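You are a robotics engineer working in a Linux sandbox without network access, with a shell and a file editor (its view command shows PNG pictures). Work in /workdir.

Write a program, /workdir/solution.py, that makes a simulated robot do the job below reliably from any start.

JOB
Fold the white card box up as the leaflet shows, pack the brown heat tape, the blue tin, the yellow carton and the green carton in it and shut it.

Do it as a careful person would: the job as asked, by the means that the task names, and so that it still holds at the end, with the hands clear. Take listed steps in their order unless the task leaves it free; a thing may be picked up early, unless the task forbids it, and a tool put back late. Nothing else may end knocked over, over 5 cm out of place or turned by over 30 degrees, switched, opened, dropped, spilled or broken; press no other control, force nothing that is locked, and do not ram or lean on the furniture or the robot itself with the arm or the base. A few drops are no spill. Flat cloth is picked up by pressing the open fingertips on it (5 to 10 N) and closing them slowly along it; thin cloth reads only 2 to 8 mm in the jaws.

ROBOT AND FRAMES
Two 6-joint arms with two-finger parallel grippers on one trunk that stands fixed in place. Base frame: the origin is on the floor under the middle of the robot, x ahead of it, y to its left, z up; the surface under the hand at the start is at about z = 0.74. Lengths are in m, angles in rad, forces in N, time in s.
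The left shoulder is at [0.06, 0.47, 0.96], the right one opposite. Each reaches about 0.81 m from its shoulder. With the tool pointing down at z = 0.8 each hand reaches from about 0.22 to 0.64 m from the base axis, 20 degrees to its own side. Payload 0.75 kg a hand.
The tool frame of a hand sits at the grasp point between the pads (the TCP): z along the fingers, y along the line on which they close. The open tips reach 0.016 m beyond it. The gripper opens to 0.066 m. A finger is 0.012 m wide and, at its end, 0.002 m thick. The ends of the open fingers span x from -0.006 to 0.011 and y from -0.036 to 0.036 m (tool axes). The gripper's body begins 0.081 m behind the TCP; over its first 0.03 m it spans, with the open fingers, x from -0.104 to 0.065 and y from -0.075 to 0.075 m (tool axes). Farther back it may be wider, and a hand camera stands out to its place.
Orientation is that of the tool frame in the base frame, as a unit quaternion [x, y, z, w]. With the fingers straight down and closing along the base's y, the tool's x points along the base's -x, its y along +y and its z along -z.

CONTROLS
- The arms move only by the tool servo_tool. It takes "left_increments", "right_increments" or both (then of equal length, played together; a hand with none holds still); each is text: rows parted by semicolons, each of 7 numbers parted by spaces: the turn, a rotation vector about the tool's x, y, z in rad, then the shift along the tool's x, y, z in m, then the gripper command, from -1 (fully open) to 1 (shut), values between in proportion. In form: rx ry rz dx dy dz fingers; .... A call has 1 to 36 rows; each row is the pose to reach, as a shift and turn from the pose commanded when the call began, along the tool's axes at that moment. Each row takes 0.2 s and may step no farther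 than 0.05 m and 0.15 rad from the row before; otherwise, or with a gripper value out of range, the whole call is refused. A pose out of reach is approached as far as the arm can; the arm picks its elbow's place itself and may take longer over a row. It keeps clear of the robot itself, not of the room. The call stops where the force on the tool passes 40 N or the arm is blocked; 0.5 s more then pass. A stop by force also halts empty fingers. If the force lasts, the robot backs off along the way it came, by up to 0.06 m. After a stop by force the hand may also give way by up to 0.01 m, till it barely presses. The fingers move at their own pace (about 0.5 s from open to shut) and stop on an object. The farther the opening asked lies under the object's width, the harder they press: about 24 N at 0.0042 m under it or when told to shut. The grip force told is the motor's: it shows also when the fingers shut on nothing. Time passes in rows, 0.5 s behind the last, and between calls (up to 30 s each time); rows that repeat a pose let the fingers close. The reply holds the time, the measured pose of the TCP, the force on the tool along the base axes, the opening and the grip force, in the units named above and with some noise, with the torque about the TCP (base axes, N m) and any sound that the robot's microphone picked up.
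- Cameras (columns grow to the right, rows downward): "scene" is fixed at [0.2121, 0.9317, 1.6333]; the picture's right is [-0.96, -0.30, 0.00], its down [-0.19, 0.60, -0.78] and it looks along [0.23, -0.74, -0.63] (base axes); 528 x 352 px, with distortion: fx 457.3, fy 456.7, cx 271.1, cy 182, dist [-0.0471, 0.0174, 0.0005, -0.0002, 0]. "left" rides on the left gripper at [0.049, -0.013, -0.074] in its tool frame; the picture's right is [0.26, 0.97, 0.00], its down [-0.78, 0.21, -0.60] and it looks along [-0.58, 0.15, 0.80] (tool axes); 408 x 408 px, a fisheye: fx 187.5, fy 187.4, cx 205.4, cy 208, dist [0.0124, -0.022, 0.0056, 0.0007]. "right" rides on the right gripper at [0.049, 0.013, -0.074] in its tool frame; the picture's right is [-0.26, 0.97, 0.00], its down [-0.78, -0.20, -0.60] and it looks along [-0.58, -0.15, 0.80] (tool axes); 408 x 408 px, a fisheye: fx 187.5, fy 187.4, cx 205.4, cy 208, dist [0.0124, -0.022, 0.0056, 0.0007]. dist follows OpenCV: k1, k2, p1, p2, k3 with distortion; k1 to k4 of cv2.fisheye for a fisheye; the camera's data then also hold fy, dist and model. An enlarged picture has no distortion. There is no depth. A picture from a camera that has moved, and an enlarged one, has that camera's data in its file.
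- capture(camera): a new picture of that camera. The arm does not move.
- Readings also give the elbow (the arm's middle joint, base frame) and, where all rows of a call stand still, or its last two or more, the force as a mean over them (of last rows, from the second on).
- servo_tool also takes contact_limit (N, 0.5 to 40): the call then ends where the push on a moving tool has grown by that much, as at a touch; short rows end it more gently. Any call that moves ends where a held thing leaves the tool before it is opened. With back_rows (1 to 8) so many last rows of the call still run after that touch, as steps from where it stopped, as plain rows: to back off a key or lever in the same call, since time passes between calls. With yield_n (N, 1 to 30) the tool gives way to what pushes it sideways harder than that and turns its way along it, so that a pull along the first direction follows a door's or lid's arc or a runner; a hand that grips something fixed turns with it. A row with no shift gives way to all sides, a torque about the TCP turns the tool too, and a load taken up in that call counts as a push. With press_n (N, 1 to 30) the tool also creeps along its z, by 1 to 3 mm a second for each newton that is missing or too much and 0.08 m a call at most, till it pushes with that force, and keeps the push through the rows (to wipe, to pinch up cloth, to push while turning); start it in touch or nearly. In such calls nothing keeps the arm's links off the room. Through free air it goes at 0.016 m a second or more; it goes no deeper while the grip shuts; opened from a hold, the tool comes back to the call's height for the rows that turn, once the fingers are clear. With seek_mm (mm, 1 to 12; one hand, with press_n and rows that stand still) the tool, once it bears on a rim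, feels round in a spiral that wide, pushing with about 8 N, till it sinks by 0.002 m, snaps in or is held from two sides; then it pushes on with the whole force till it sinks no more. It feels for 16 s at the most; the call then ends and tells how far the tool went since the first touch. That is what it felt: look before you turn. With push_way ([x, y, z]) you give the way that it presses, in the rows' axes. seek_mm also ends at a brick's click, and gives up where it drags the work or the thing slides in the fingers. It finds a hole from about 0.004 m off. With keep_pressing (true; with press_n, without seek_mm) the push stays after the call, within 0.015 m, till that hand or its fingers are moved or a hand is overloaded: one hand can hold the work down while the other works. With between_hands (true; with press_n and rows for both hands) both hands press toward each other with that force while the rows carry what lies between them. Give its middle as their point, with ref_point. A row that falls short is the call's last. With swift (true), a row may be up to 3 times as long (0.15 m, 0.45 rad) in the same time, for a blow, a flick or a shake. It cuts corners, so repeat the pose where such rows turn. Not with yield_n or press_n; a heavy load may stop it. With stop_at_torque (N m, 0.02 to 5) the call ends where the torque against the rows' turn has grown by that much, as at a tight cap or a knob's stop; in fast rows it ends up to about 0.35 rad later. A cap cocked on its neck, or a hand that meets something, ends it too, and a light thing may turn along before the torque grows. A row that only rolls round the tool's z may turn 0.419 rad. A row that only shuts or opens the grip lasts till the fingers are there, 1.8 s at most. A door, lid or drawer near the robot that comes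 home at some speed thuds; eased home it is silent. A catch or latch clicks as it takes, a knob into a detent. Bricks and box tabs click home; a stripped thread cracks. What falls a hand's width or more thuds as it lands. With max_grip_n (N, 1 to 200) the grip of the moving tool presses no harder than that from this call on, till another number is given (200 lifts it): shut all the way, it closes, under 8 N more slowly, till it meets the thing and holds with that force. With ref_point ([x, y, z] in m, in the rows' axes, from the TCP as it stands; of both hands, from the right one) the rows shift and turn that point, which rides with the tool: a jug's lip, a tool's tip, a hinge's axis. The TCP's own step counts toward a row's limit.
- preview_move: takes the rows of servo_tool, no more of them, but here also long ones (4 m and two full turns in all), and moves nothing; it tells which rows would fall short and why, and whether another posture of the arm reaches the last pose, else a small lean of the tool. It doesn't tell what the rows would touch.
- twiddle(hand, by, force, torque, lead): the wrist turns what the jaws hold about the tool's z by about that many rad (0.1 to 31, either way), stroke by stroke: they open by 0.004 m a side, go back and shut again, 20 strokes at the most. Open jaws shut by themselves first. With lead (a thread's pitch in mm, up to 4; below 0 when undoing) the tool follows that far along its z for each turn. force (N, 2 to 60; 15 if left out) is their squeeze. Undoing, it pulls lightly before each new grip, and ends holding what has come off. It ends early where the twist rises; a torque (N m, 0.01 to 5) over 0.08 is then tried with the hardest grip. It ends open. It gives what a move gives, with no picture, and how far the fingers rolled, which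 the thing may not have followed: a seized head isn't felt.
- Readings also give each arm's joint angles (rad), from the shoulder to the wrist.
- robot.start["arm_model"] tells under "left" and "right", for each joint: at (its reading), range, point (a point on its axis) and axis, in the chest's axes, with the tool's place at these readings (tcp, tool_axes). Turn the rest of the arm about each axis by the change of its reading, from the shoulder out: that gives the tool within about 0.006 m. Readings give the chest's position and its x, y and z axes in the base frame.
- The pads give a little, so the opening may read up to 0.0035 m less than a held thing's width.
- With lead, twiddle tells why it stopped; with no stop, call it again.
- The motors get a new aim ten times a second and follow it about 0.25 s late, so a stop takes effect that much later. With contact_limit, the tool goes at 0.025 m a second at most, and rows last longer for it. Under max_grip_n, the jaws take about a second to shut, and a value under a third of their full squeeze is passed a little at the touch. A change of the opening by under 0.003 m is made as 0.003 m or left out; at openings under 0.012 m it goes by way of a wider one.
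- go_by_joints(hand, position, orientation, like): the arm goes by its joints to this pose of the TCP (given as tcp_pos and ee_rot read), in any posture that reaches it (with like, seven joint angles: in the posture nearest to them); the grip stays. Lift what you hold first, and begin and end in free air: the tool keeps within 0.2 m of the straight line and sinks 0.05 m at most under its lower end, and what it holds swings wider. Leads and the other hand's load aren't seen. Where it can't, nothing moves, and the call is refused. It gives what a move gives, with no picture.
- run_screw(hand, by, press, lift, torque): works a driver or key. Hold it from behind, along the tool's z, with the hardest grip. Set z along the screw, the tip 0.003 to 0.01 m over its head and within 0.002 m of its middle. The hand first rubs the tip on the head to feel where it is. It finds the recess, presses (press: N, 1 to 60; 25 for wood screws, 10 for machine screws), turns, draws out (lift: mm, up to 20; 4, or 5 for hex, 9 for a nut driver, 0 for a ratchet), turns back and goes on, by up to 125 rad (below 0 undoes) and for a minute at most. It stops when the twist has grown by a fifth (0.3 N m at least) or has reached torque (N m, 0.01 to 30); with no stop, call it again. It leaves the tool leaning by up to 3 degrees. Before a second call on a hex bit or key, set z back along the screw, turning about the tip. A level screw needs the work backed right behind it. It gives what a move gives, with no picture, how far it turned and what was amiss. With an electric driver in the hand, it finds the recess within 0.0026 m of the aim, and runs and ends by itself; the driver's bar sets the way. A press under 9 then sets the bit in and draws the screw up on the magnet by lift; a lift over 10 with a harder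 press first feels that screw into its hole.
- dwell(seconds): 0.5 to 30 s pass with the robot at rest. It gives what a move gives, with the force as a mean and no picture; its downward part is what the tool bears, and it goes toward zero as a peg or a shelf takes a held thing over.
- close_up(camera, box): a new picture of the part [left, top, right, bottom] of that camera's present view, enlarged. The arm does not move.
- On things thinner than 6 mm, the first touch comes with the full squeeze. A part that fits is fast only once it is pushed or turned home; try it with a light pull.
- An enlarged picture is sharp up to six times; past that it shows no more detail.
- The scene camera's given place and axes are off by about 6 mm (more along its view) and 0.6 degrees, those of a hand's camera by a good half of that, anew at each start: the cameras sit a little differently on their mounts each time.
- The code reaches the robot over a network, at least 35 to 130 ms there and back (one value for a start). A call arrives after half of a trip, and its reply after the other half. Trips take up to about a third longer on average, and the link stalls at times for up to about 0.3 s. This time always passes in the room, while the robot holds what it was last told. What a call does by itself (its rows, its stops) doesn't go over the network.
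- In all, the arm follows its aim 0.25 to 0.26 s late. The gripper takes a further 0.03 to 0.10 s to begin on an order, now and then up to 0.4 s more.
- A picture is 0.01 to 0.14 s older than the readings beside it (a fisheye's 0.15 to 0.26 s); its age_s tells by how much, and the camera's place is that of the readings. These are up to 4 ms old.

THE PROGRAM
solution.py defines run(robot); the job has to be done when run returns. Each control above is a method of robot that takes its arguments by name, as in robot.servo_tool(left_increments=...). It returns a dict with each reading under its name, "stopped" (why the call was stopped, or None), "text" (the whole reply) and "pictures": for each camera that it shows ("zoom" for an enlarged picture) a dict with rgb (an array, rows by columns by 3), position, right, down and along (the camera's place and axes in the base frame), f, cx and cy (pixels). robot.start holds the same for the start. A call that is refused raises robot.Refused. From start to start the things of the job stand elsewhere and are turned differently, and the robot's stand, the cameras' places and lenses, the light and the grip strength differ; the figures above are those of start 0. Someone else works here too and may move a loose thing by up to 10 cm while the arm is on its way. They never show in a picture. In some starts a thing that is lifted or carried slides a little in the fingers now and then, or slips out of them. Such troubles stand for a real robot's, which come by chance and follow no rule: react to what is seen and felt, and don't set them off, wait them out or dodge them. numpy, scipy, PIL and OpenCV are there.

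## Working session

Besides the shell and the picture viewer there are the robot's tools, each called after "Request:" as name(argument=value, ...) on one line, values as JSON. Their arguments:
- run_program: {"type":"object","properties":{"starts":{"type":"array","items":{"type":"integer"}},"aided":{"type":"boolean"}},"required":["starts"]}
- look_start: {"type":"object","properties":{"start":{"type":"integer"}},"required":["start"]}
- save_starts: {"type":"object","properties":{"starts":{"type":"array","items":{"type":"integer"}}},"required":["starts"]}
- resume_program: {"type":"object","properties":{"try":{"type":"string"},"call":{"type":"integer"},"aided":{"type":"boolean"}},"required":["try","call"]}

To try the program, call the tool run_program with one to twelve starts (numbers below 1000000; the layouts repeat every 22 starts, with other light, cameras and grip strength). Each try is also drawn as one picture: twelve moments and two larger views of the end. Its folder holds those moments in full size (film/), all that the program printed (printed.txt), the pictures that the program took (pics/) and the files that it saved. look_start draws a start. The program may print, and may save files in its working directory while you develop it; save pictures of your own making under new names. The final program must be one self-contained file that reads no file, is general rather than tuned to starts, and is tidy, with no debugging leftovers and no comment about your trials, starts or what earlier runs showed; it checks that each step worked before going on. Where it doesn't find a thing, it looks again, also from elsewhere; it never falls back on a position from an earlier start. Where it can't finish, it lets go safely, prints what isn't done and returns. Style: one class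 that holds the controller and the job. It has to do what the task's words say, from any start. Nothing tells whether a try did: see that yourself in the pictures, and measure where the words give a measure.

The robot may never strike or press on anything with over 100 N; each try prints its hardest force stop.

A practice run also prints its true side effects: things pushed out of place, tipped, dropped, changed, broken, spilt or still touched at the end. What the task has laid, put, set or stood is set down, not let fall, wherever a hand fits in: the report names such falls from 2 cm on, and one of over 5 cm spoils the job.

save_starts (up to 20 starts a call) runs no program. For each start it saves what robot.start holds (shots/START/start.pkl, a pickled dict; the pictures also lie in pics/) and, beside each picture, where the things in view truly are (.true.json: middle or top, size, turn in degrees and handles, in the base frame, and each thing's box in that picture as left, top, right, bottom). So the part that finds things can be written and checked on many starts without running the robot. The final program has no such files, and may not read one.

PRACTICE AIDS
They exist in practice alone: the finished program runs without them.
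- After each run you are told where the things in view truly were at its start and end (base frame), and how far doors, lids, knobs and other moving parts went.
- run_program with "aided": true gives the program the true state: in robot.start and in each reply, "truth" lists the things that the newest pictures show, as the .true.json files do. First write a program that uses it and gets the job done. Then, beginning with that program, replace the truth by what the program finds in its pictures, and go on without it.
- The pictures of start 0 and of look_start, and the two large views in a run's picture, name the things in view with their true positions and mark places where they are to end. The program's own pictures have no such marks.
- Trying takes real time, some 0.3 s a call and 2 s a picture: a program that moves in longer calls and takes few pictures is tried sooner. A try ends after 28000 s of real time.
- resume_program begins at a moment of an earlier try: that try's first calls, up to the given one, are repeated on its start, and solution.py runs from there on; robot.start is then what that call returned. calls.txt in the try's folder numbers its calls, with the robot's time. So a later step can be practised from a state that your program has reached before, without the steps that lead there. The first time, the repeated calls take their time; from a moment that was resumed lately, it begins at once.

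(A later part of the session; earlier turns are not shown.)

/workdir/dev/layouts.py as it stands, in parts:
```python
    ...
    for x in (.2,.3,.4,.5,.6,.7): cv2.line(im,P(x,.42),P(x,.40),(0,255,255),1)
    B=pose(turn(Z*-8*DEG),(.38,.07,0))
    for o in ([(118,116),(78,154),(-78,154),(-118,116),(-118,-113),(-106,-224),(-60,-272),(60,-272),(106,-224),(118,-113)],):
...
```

View /workdir/tmp/m.png

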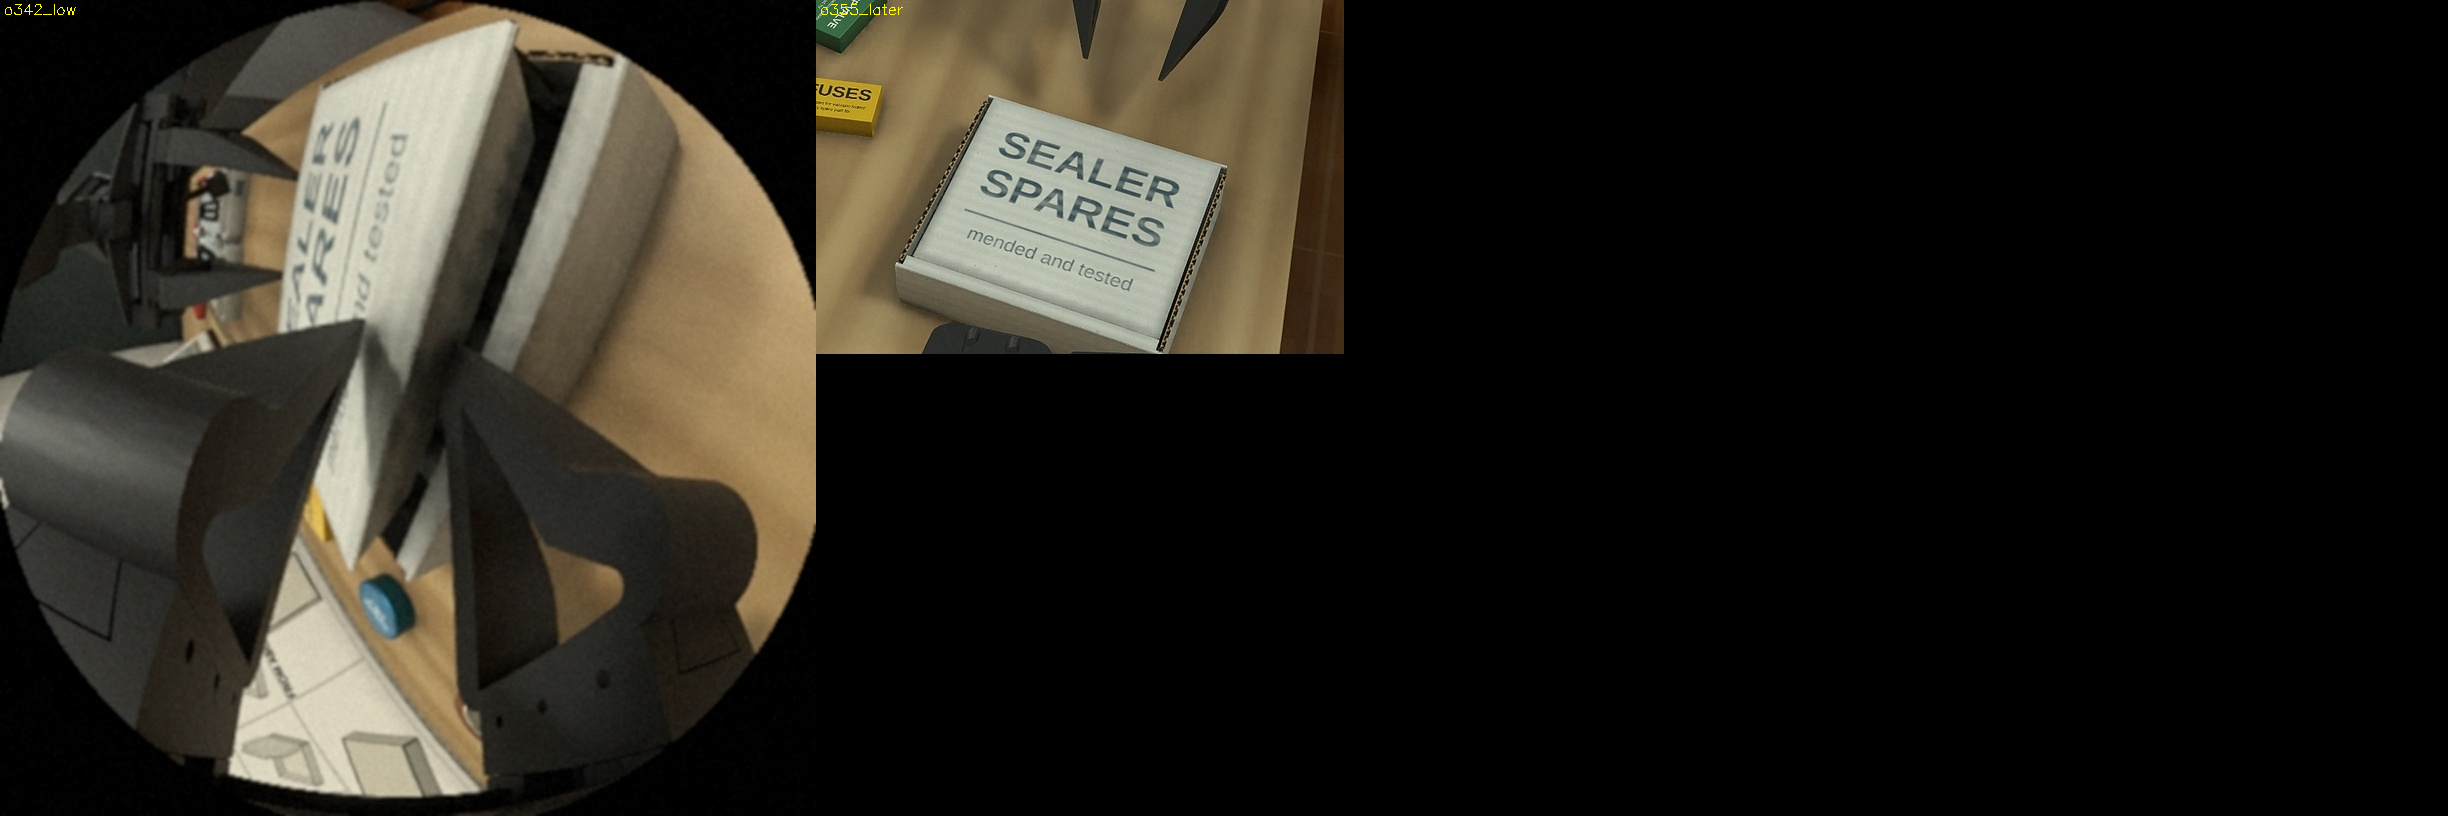

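```bash
cd /workdir && sed -i 's/B=pose(turn(Z\*-8\*DEG),(.38,.07,0))/B=pose(turn(Z*-5*DEG),(.38,.06,0))/' dev/layouts.py && python3 dev/layouts.py
```

```text
0 box ([0.398, 0.046], -28) tap [0.617, 0.249] tin [0.586, 0.148] car [0.558, -0.007] car [0.551, -0.087]
1 box ([0.35, 0.114], -29) tap [0.553, 0.242] tin [0.555, 0.134] car [0.472, -0.051] car [0.47, -0.153]
2 box ([0.352, 0.134], -16) tap [0.574, 0.191] tin [0.549, 0.085] car [0.557, -0.015] car [0.562, -0.1]
3 box ([0.328, 0.158], 11) tap [0.544, 0.257] tin [0.514, 0.136] car [0.548, 0.042] car [0.522, -0.09]
4 box ([0.348, 0.102], -8) tap [0.591, 0.277] tin [0.525, -0.137] car [0.534, 0.057] car [0.511, -0.023]
5 box ([0.387, 0.117], -8) tap [0.576, 0.212] tin [0.576, 0.119] car [0.582, -0.018] car [0.568, -0.123]
6 box ([0.339, 0.055], -5) tap [0.485, 0.256] tin [0.569, 0.033] car [0.556, 0.141] car [0.559, -0.07]
7 box ([0.401, 0.051], -5) tap [0.572, 0.182] tin [0.584, 0.081] car [0.565, -0.011] car [0.591, -0.101]
8 box ([0.435, 0.117], -24) tap [0.598, 0.202] tin [0.609, 0.037] car [0.551, -0.046] car [0.657, -0.188]
9 box ([0.397, 0.115], 11) tap [0.556, 0.151] tin [0.597, 0.069] car [0.598, -0.036] car [0.618, -0.167]
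10 box ([0.394, 0.066], -20) tap [0.608, 0.216] tin [0.611, 0.055] car [0.581, -0.036] car [0.598, -0.166]
11 box ([0.39, 0.095], -16) tap [0.578, 0.181] tin [0.586, 0.074] car [0.542, -0.022] car [0.523, -0.118]
12 box ([0.415, 0.065], 6) tap [0.593, 0.211] tin [0.602, 0.139] car [0.584, 0.072] car [0.594, -0.055]
13 box ([0.352, 0.128], -8) tap [0.521, 0.224] tin [0.553, 0.105] car [0.51, -0.017] car [0.525, -0.091]
14 box ([0.32, 0.108], -8) tap [0.491, 0.253] tin [0.564, 0.161] car [0.554, 0.002] car [0.494, -0.068]
15 box ([0.371, 0.103], -18) tap [0.555, 0.273] tin [0.602, 0.161] car [0.576, 0.048] car [0.516, -0.056]
16 box ([0.417, 0.006], -7) tap [0.547, 0.214] tin [0.606, 0.084] car [0.585, -0.102] car [0.579, -0.197]
17 box ([0.327, 0.089], -37) tap [0.541, 0.21] tin [0.561, 0.11] car [0.554, 0.027] car [0.501, -0.15]
18 box ([0.318, 0.023], 6) tap [0.543, 0.113] tin [0.547, -0.08] car [0.498, 0.007] car [0.493, -0.179]
19 box ([0.384, 0.063], -5) tap [0.638, 0.34] tin [0.532, 0.215] car [0.556, 0.034] car [0.542, -0.162]
20 box ([0.44, 0.133], -10) tap [0.61, 0.216] tin [0.605, 0.126] car [0.584, -0.074] car [0.542, -0.164]
21 box ([0.418, 0.12], -14) tap [0.607, 0.108] tin [0.586, 0.038] car [0.495, -0.154] car [0.587, -0.129]
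```

View /workdir/tmp/m.png

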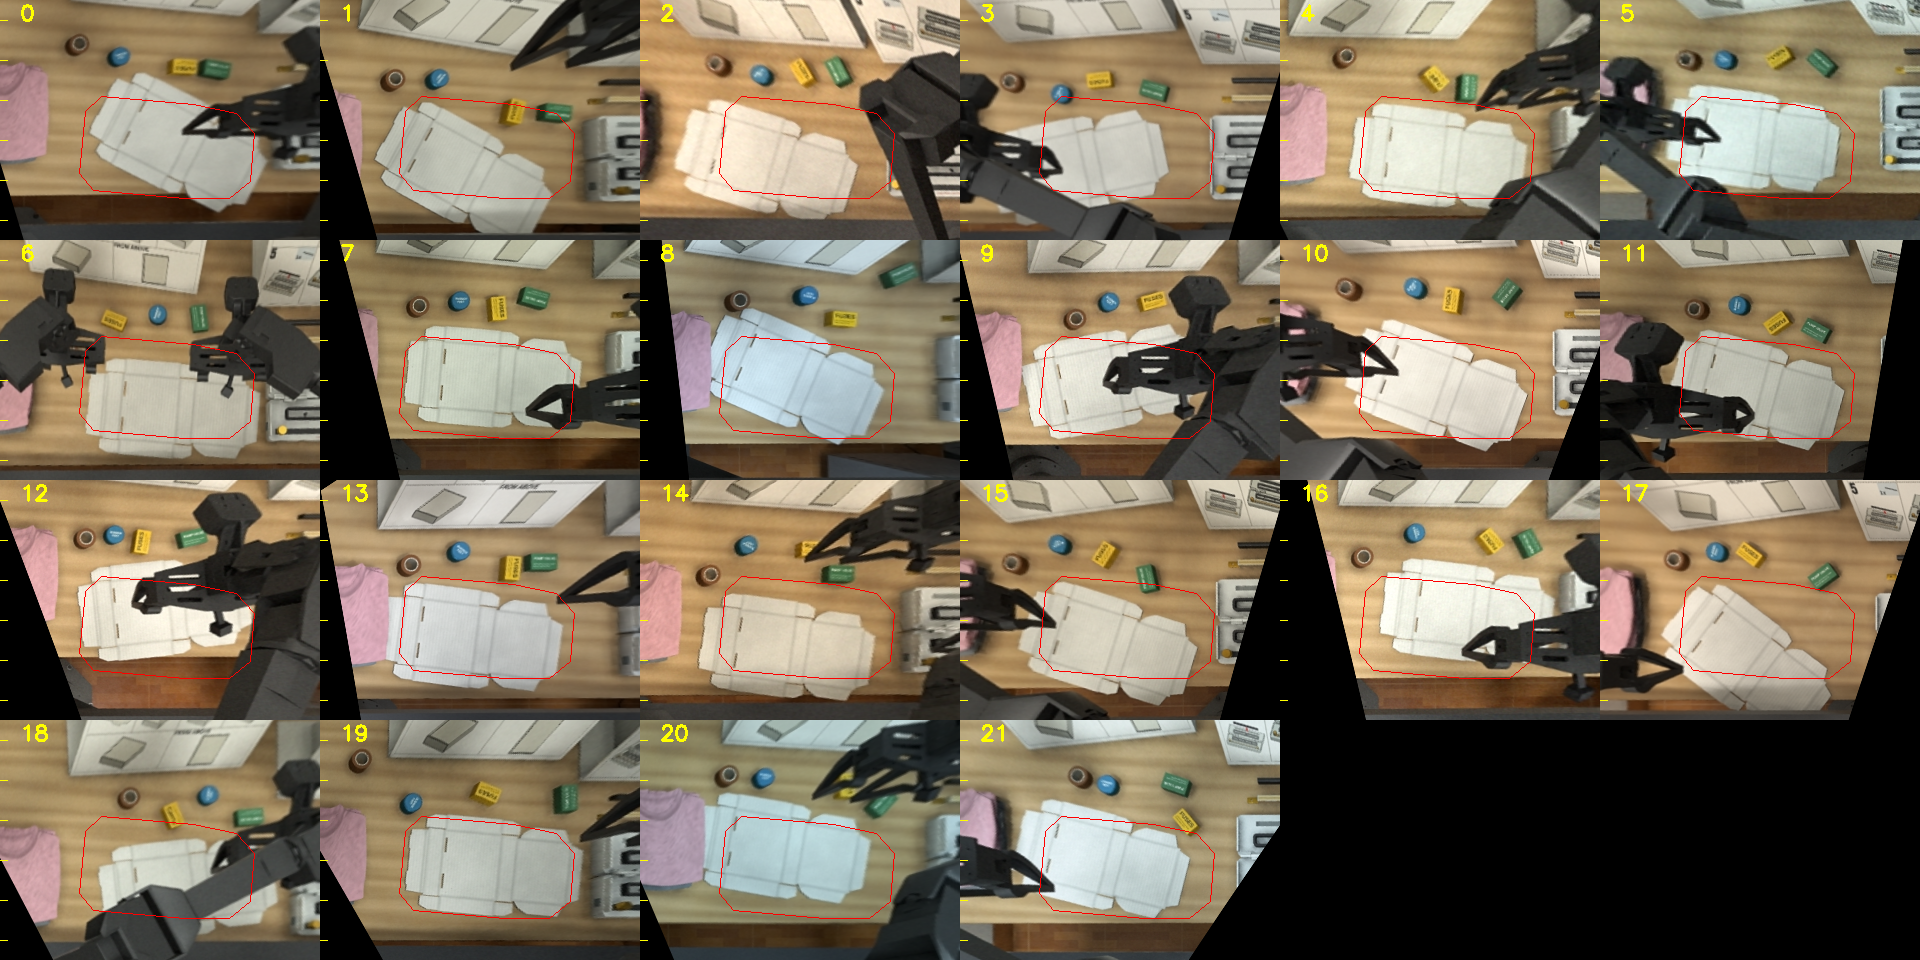

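```bash
cd /workdir; ls; ls src exp dev; wc -l src/*.py; cat mk.sh
```

```text
__pycache__
dev
exp
mk.sh
pics
runs
shots
solution.py
src
start0
tmp
dev:
cam.py
fitfinger.py
kin.py
layouts.py
lib0.py
model.py
mont.py
off.py
t1.py
t2.py
t3.py
t4.py

exp:
e1.py
e10.py
e11.py
e12.py
e13.py
e14.py
e15.py
e16.py
e17.py
e18.py
e19.py
e2.py
e20.py
e21.py
e22.py
e23.py
e24.py
e25.py
e26.py
e27.py
e28.py
e29.py
e3.py
e30.py
e31.py
e32.py
e33.py
e34.py
e35.py
e36.py
e37.py
e4.py
e5.py
e6.py
e7.py
e8.py
e9.py

src:
a_base.py
b_ctrl.py
c_job.py
dev.py
  312 src/a_base.py
  368 src/b_ctrl.py
  234 src/c_job.py
  141 src/dev.py
 1055 total
#!/bin/bash
# mk.sh exp.py [checkpoint.pkl | run_number call]: builds a development solution.py
cd /workdir
cat src/[a-c]_*.py src/dev.py > solution.py
if [ -n "$2" ]; then python3 -c "
import sys,zlib,base64,pickle,glob
d=pickle.load(open(glob.glob('runs/$2_*/snaps.pkl')[0],'rb'))[int('$3')] if '$3' else open('$2','rb').read()
print('import zlib,base64\nCK=zlib.decompress(base64.b64decode(%r))'%base64.b64encode(zlib.compress(d)))" >> solution.py; fi
cat $1 >> solution.py
python3 -m py_compile solution.py
```

```bash
cd /workdir; cat src/a_base.py
```

```text
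import re
import time
from types import SimpleNamespace

import cv2
import numpy as np
from scipy.spatial.transform import Rotation

MM, DEG = 1e-3, np.pi / 180
X, Y, Z = np.eye(3)
HANDS = ('left', 'right')
OTHER = {'left': 'right', 'right': 'left'}
TABLE_Z = 0.74


# ---------------------------------------------------------------- poses

def unit(v):
    v = np.asarray(v, float)
    return v / np.linalg.norm(v)


def turn(vector):
    return cv2.Rodrigues(np.asarray(vector, float))[0]


def rotvec(T):
    return Rotation.from_matrix(T[:3, :3]).as_rotvec()


def pose(R=None, p=(0, 0, 0)):
    T = np.eye(4)
    if R is not None:
        T[:3, :3] = R
    T[:3, 3] = p
    return T


def shift(v):
    return pose(None, v)


def inv(T):
    return pose(T[:3, :3].T, -T[:3, :3].T @ T[:3, 3])


def apply(T, points):
    return np.asarray(points, float) @ T[:3, :3].T + T[:3, 3]


def about(point, axis, angle):
    R = turn(np.asarray(axis, float) * angle)
    return pose(R, point - R @ point)


def gap(A, B):
    """Shift and turn that lead from pose A to pose B."""
    return np.r_[B[:3, 3] - A[:3, 3], rotvec(B @ inv(A))]


def blend(A, B, t):
    g = t * gap(A, B)
    return pose(turn(g[3:]) @ A[:3, :3], A[:3, 3] + g[:3])


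def axes(z, x):
    """Tool axes with the fingers along z and the camera's side of the hand towards x."""
    z = unit(z)
    x = unit(x - z * np.dot(x, z))
    return np.c_[x, np.cross(z, x), z]


def wrap(angle):
    return (angle + np.pi) % (2 * np.pi) - np.pi


# ---------------------------------------------------------------- arms

JOINTS = [0, 1, 3, 4, 5, 6]
STIFFNESS = np.array([48, 200, 205, 20, 37, 14.0])
JAW_MAX = 66 * MM
TIP = np.array([3.6, 0, 16]) * MM


def make_arm(model, chest):
    at, limits, point, axis = (np.array(model[key], float)[JOINTS] for key in ('at', 'range', 'point', 'axis'))
    tool = pose(Rotation.from_matrix(np.array(model['tool_axes']).T).as_matrix(), model['tcp'])
    return SimpleNamespace(at=at, limits=limits, point=apply(chest, point), tool=chest @ tool,
                           axis=np.array([unit(chest[:3, :3] @ a) for a in axis]))


def forward(arm, q):
    """Tool pose, Jacobian and the joints' places at these joint angles."""
    T, directions, points = np.eye(4), [], []
    for point, axis, angle in zip(arm.point, arm.axis, q - arm.at):
        directions.append(T[:3, :3] @ axis)
        points.append(T[:3, :3] @ point + T[:3, 3])
        T = T @ about(point, axis, angle)
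    T, directions, points = T @ arm.tool, np.array(directions), np.array(points)
    return T, np.vstack([np.cross(directions, T[:3, 3] - points).T, directions.T]), points


def servo_lag(arm, q, sense):
    """How far each joint's aim has to lead it, against sag and against friction in the given sense."""
    T, _, points = forward(arm, q)
    out = np.array([np.cos(q[0]) * X + np.sin(q[0]) * np.cross(arm.axis[0], X)])[0]
    levers = (np.array([points[2], points[3], points[4], T[:3, 3]]) - points[1]) @ out
    load = levers @ (6.4, 4.4, 5.9, 3.2)
    sag = np.array([0, 0.73 - 0.16 * load, 0.08, 0, 0, 0])
    return (sag + sense * np.array([0.26, 0.26 + 0.06 * load, 0.38, 0.12, 0.12, 0.25])) * DEG


def finger_corners(side, opening):
    """Corners of one finger in the tool's axes."""
    rings = ((16, -1.3, 8.5, 0, 2), (-36, -19.3, 19.4, 4.9, 24), (-50, -30, 30, 6, 27), (-81, -22, 22, 6, 27))
    return np.array([(x * MM, side * (opening / 2 + y * MM), z * MM)
                     for z, *edge in rings for x in edge[:2] for y in edge[2:]])


def finger_rims(opening):
    """Points on the fingertips' outline as the hand's camera sees it, with the direction of each."""
    points, directions = [], []
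    for s in (1, -1):
        near, far = (np.array([x * MM, s * opening / 2, 16 * MM]) for x in (8.5, -1.3))
        for start, way, first, last, sense in ((near + s * 2 * MM * Y, (0.21, s * 0.42, -1), 2, 26, s),
                                               (far, (-0.346, s * 0.095, -1), 2, 40, -s), (near, -X, 1.5, 8.3, -s)):
            points += [start + np.array(way) * t * MM for t in np.linspace(first, last, 14)]
            directions += [sense * unit(way)] * 14
    return np.array(points), np.array(directions)


# ---------------------------------------------------------------- cameras

def make_view(picture):
    rgb = np.asarray(picture['rgb'])
    frame = Rotation.from_matrix(np.c_[picture['right'], picture['down'], picture['along']]).as_matrix()
    return SimpleNamespace(rgb=rgb, size=np.array(rgb.shape[1::-1]), told=pose(frame, picture['position']),
                           f=np.array([picture['f'], picture.get('fy', picture['f'])]),
                           centre=np.array([picture['cx'], picture['cy']]),
                           dist=np.asarray(picture.get('dist', np.zeros(5)), float),
                           fisheye=picture.get('model') == 'fisheye')


def project(view, camera, points):
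    P = apply(inv(camera), points)
    k, xy = view.dist, P[..., :2]
    if view.fisheye:
        r = np.maximum(np.linalg.norm(xy, axis=-1, keepdims=True), 1e-9)
        a = np.arctan2(r, P[..., 2:])
        b = np.minimum(a, 1.4) ** 2
        xy = xy / r * a * (1 + b * (k[0] + b * (k[1] + b * (k[2] + b * k[3]))))
    else:
        xy = xy / np.maximum(P[..., 2:], 1e-3)
        r2 = np.minimum((xy ** 2).sum(-1, keepdims=True), 1.5)
        xy = xy * (1 + r2 * (k[0] + r2 * (k[1] + r2 * k[4]))) + 2 * xy * (xy @ k[[3, 2]])[..., None] + r2 * k[[3, 2]]
    return xy * view.f + view.centre


def project_with_slope(view, camera, points):
    pixels = project(view, camera, points)
    return pixels, np.stack([(project(view, camera, points + 1e-5 * e) - pixels) / 1e-5 for e in (X, Y, Z)], 2)


def shows(view, pixels, margin=3):
    inside = ((pixels > margin) & (pixels < view.size - 1 - margin)).all(-1)
    if view.fisheye:
        inside &= np.linalg.norm(pixels - view.centre, axis=-1) < 0.5 * view.size[0] + 10 - margin
    return inside


def sample(image, pixels):
    pixels = np.atleast_3d(pixels[None])[0] if pixels.ndim == 3 else pixels[None]
    values = cv2.remap(image, pixels[..., 0].astype(np.float32), pixels[..., 1].astype(np.float32), cv2.INTER_LINEAR,
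                       borderMode=cv2.BORDER_REPLICATE)
    return values


def find_falls(image, pixels, normals, reach, least, either=False):
    """Along each normal: the offset in pixels of the likeliest fall in the image, and its depth (0 for none)."""
    most = np.ceil(np.max(reach)) + 2
    offsets = np.arange(-most, most + 0.1, 0.5)
    along = normals[:, ::-1] * (1, -1)
    profile = sum(sample(image, (pixels + k * along)[:, None] + normals[:, None] * offsets[:, None]) for k in (-1, 0, 1)) / 3
    fall, offsets = profile[:, :-4] - profile[:, 4:], offsets[3:-3]
    fall = np.where(np.reshape(either, (-1, 1)), np.abs(fall), fall)
    left, mid, right = fall[:, :-2], fall[:, 1:-1], fall[:, 2:]
    reach = np.reshape(reach, (-1, 1))
    peak = (mid >= left) & (mid > right) & (mid > least) & (np.abs(offsets) <= reach)
    rows, best = np.arange(len(pixels)), (peak * np.minimum(mid, 4 * least) * np.exp(-(offsets / reach) ** 2)).argmax(1)
    a, b, c = left[rows, best], mid[rows, best], right[rows, best]
    return offsets[best] + 0.25 * np.clip((c - a) / np.maximum(2 * b - a - c, 1e-6), -1, 1), b * peak[rows, best]


# ---------------------------------------------------------------- the box

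CARD = 2.8 * MM
SIDE_U, END_V, EAR_V, WALL = 81.6 * MM, 71.6 * MM, 68.4 * MM, 38 * MM


def blank_panels():
    """name: (parent, point on its crease, way out from the crease, outline), in mm on the flat blank.

    u runs across the blank, v from the lid to the front wall; a name that ends in + lies at positive u."""
    def both(half):
        return half + [(-u, v) for u, v in reversed(half)]

    panels = {
        'base': (None, (0, 0), (0, 1), both([(81.6, -71.6), (81.6, 71.6)])),
        'front': ('base', (0, 71.6), (0, 1), both([(82.3, 71.6), (82.3, 109.7)])),
        'top': ('front', (0, 109.7), (0, 1), both([(78.2, 109.7), (78.2, 116.4)])),
        'inner': ('top', (0, 116.4), (0, 1), both([(78.2, 116.4), (75.2, 151.5)])),
        'back': ('base', (0, -71.6), (0, -1), both([(81.3, -109.7), (81.3, -71.6)])),
        'lid': ('back', (0, -109.7), (0, -1), both([(77.3, -242.6), (77.3, -109.7)])),
        'flap': ('lid', (0, -242.6), (0, -1), both([(60.3, -271.9), (71.8, -242.6)])),
    }
    half = {
        'side': ('base', (81.6, 0), (1, 0), [(81.6, -68.4), (118.6, -68.4), (118.6, 68.4), (81.6, 68.4)]),
        'front ear': ('side', (100, 68.4), (0, 1),
                      [(84.1, 68.4), (116.8, 68.4), (116.8, 96.6), (106.8, 116.4), (84.1, 116.4)]),
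        'back ear': ('side', (100, -68.4), (0, -1),
                     [(84.1, -113.2), (106.8, -113.2), (116.8, -93.2), (116.8, -68.4), (84.1, -68.4)]),
        'wing': ('lid', (77.3, -176), (1, 0), [(77.3, -235), (106.6, -223.9), (106.6, -148), (101, -136.9),
                                               (94.7, -127.7), (88.4, -120.6), (83, -116.9), (77.3, -115.8)]),
    }
    for name, (parent, point, way, outline) in half.items():
        for s, mark in ((1, '+'), (-1, '-')):
            panels[name + mark] = (parent + mark if parent == 'side' else parent, (s * point[0], point[1]),
                                   (s * way[0], way[1]), [(s * u, v) for u, v in outline[::s]])
    return panels


def make_panels():
    """The box as rigid panels on creases; its frame sits in the middle of the base's thickness."""
    drawn = blank_panels()
    names = list(drawn)
    P = SimpleNamespace(names=names, index={name: i for i, name in enumerate(names)})
    P.parent = [P.index.get(p[0]) for p in drawn.values()]
    P.pivot = np.array([[*p[1], 0] for p in drawn.values()]) * MM
    P.way = np.array([[*p[2], 0] for p in drawn.values()], float)
    P.axis = np.cross(P.way, Z)
    P.outline = [np.array(p[3]) * MM for p in drawn.values()]
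    P.outward = [np.array([unit((b - a)[::-1] * (1, -1)) for a, b in zip(o, np.roll(o, -1, 0))]) for o in P.outline]
    P.moved_by = np.zeros((len(names),) * 2)
    for i in range(1, len(names)):
        P.moved_by[i] = P.moved_by[P.parent[i]]
        P.moved_by[i, i] = 1
    return P


PANELS = make_panels()


def covers(i, points, grow=0.0):
    outward = PANELS.outward[i]
    return (points[:, :2] @ outward.T - (PANELS.outline[i] * outward).sum(1) < grow).all(1)


def make_rims():
    """Points along the panels' rims on the flat blank; those on a crease name the panel that turns about it."""
    lines = [(i, a, b) for i, o in enumerate(PANELS.outline) for a, b in zip(o, np.roll(o, -1, 0))]
    for u in (26.4, -62.6):
        slot = np.array([(u, 62.6), (u, 67.2), (u + 36.2, 67.2), (u + 36.2, 62.6)]) * MM
        lines += [(0, a, b) for a, b in zip(slot, np.roll(slot, -1, 0))]
        lines.append((PANELS.index['inner'], np.array([u + 33, 154.5]) * MM, np.array([u + 3, 154.5]) * MM))
    rims = []
    for i, a, b in lines:
        along, n = unit(b - a), max(1, int(np.linalg.norm(b - a) / (4 * MM)))
        for p in a + (b - a) * ((np.arange(n) + 0.5) / n)[:, None]:
            beyond = (p + 0.5 * MM * along[::-1] * (1, -1))[None]
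            across = [j for j in range(len(PANELS.names)) if j != i and covers(j, beyond)[0]]
            crease = 0 if not across else i if PANELS.parent[i] == across[0] else across[0]
            if not (0.15 < p[1] < 0.153 and 0.025 < abs(p[0]) < 0.064):
                rims.append([i, crease, *p, 0, *along, 0])
    rims = np.array(rims)
    return SimpleNamespace(panel=rims[:, 0].astype(int), crease=rims[:, 1].astype(int), at=rims[:, 2:5], along=rims[:, 5:])


RIMS = make_rims()


def panel_frames(box, folds):
    """For each panel, the map from the flat blank to where it is now."""
    frames = [box]
    for i in range(1, len(PANELS.names)):
        frames.append(frames[PANELS.parent[i]] @ about(PANELS.pivot[i], PANELS.axis[i], folds[i]))
    return np.array(frames)


def hidden_by_box(frames, eye, points, own=None, grow=0.5 * MM):
    hidden = np.zeros(len(points), bool)
    for i, frame in enumerate(frames):
        back = inv(frame)
        e, p = apply(back, eye), apply(back, points)
        for w in (-0.45 * CARD, 0.45 * CARD):
            t = (w - e[2]) / (p[:, 2] - e[2] + 1e-12)
            hidden |= (t > 0) & (t < 0.998) & covers(i, e + t[:, None] * (p - e), grow) & (own != i)
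    return hidden


def seen_rims(frames, eye, only=None):
    """The visible cut rims of the faces that look at the eye: places, directions along and outward, panels."""
    pick = RIMS.crease == 0
    if only is not None:
        pick = pick & only[RIMS.panel]
    panel = RIMS.panel[pick]
    R = frames[panel, :3, :3]
    points = np.einsum('nij,nj->ni', R, RIMS.at[pick]) + frames[panel, :3, 3]
    height = ((eye - points) * R[:, :, 2]).sum(1)
    points = points + np.sign(height)[:, None] * R[:, :, 2] * CARD / 2
    along = np.einsum('nij,nj->ni', R, RIMS.along[pick])
    seen = ~hidden_by_box(frames, eye, points, panel) & (np.abs(height) > 0.04 * np.linalg.norm(eye - points, axis=1))
    return points[seen], along[seen], np.cross(along, R[:, :, 2])[seen], panel[seen]
```

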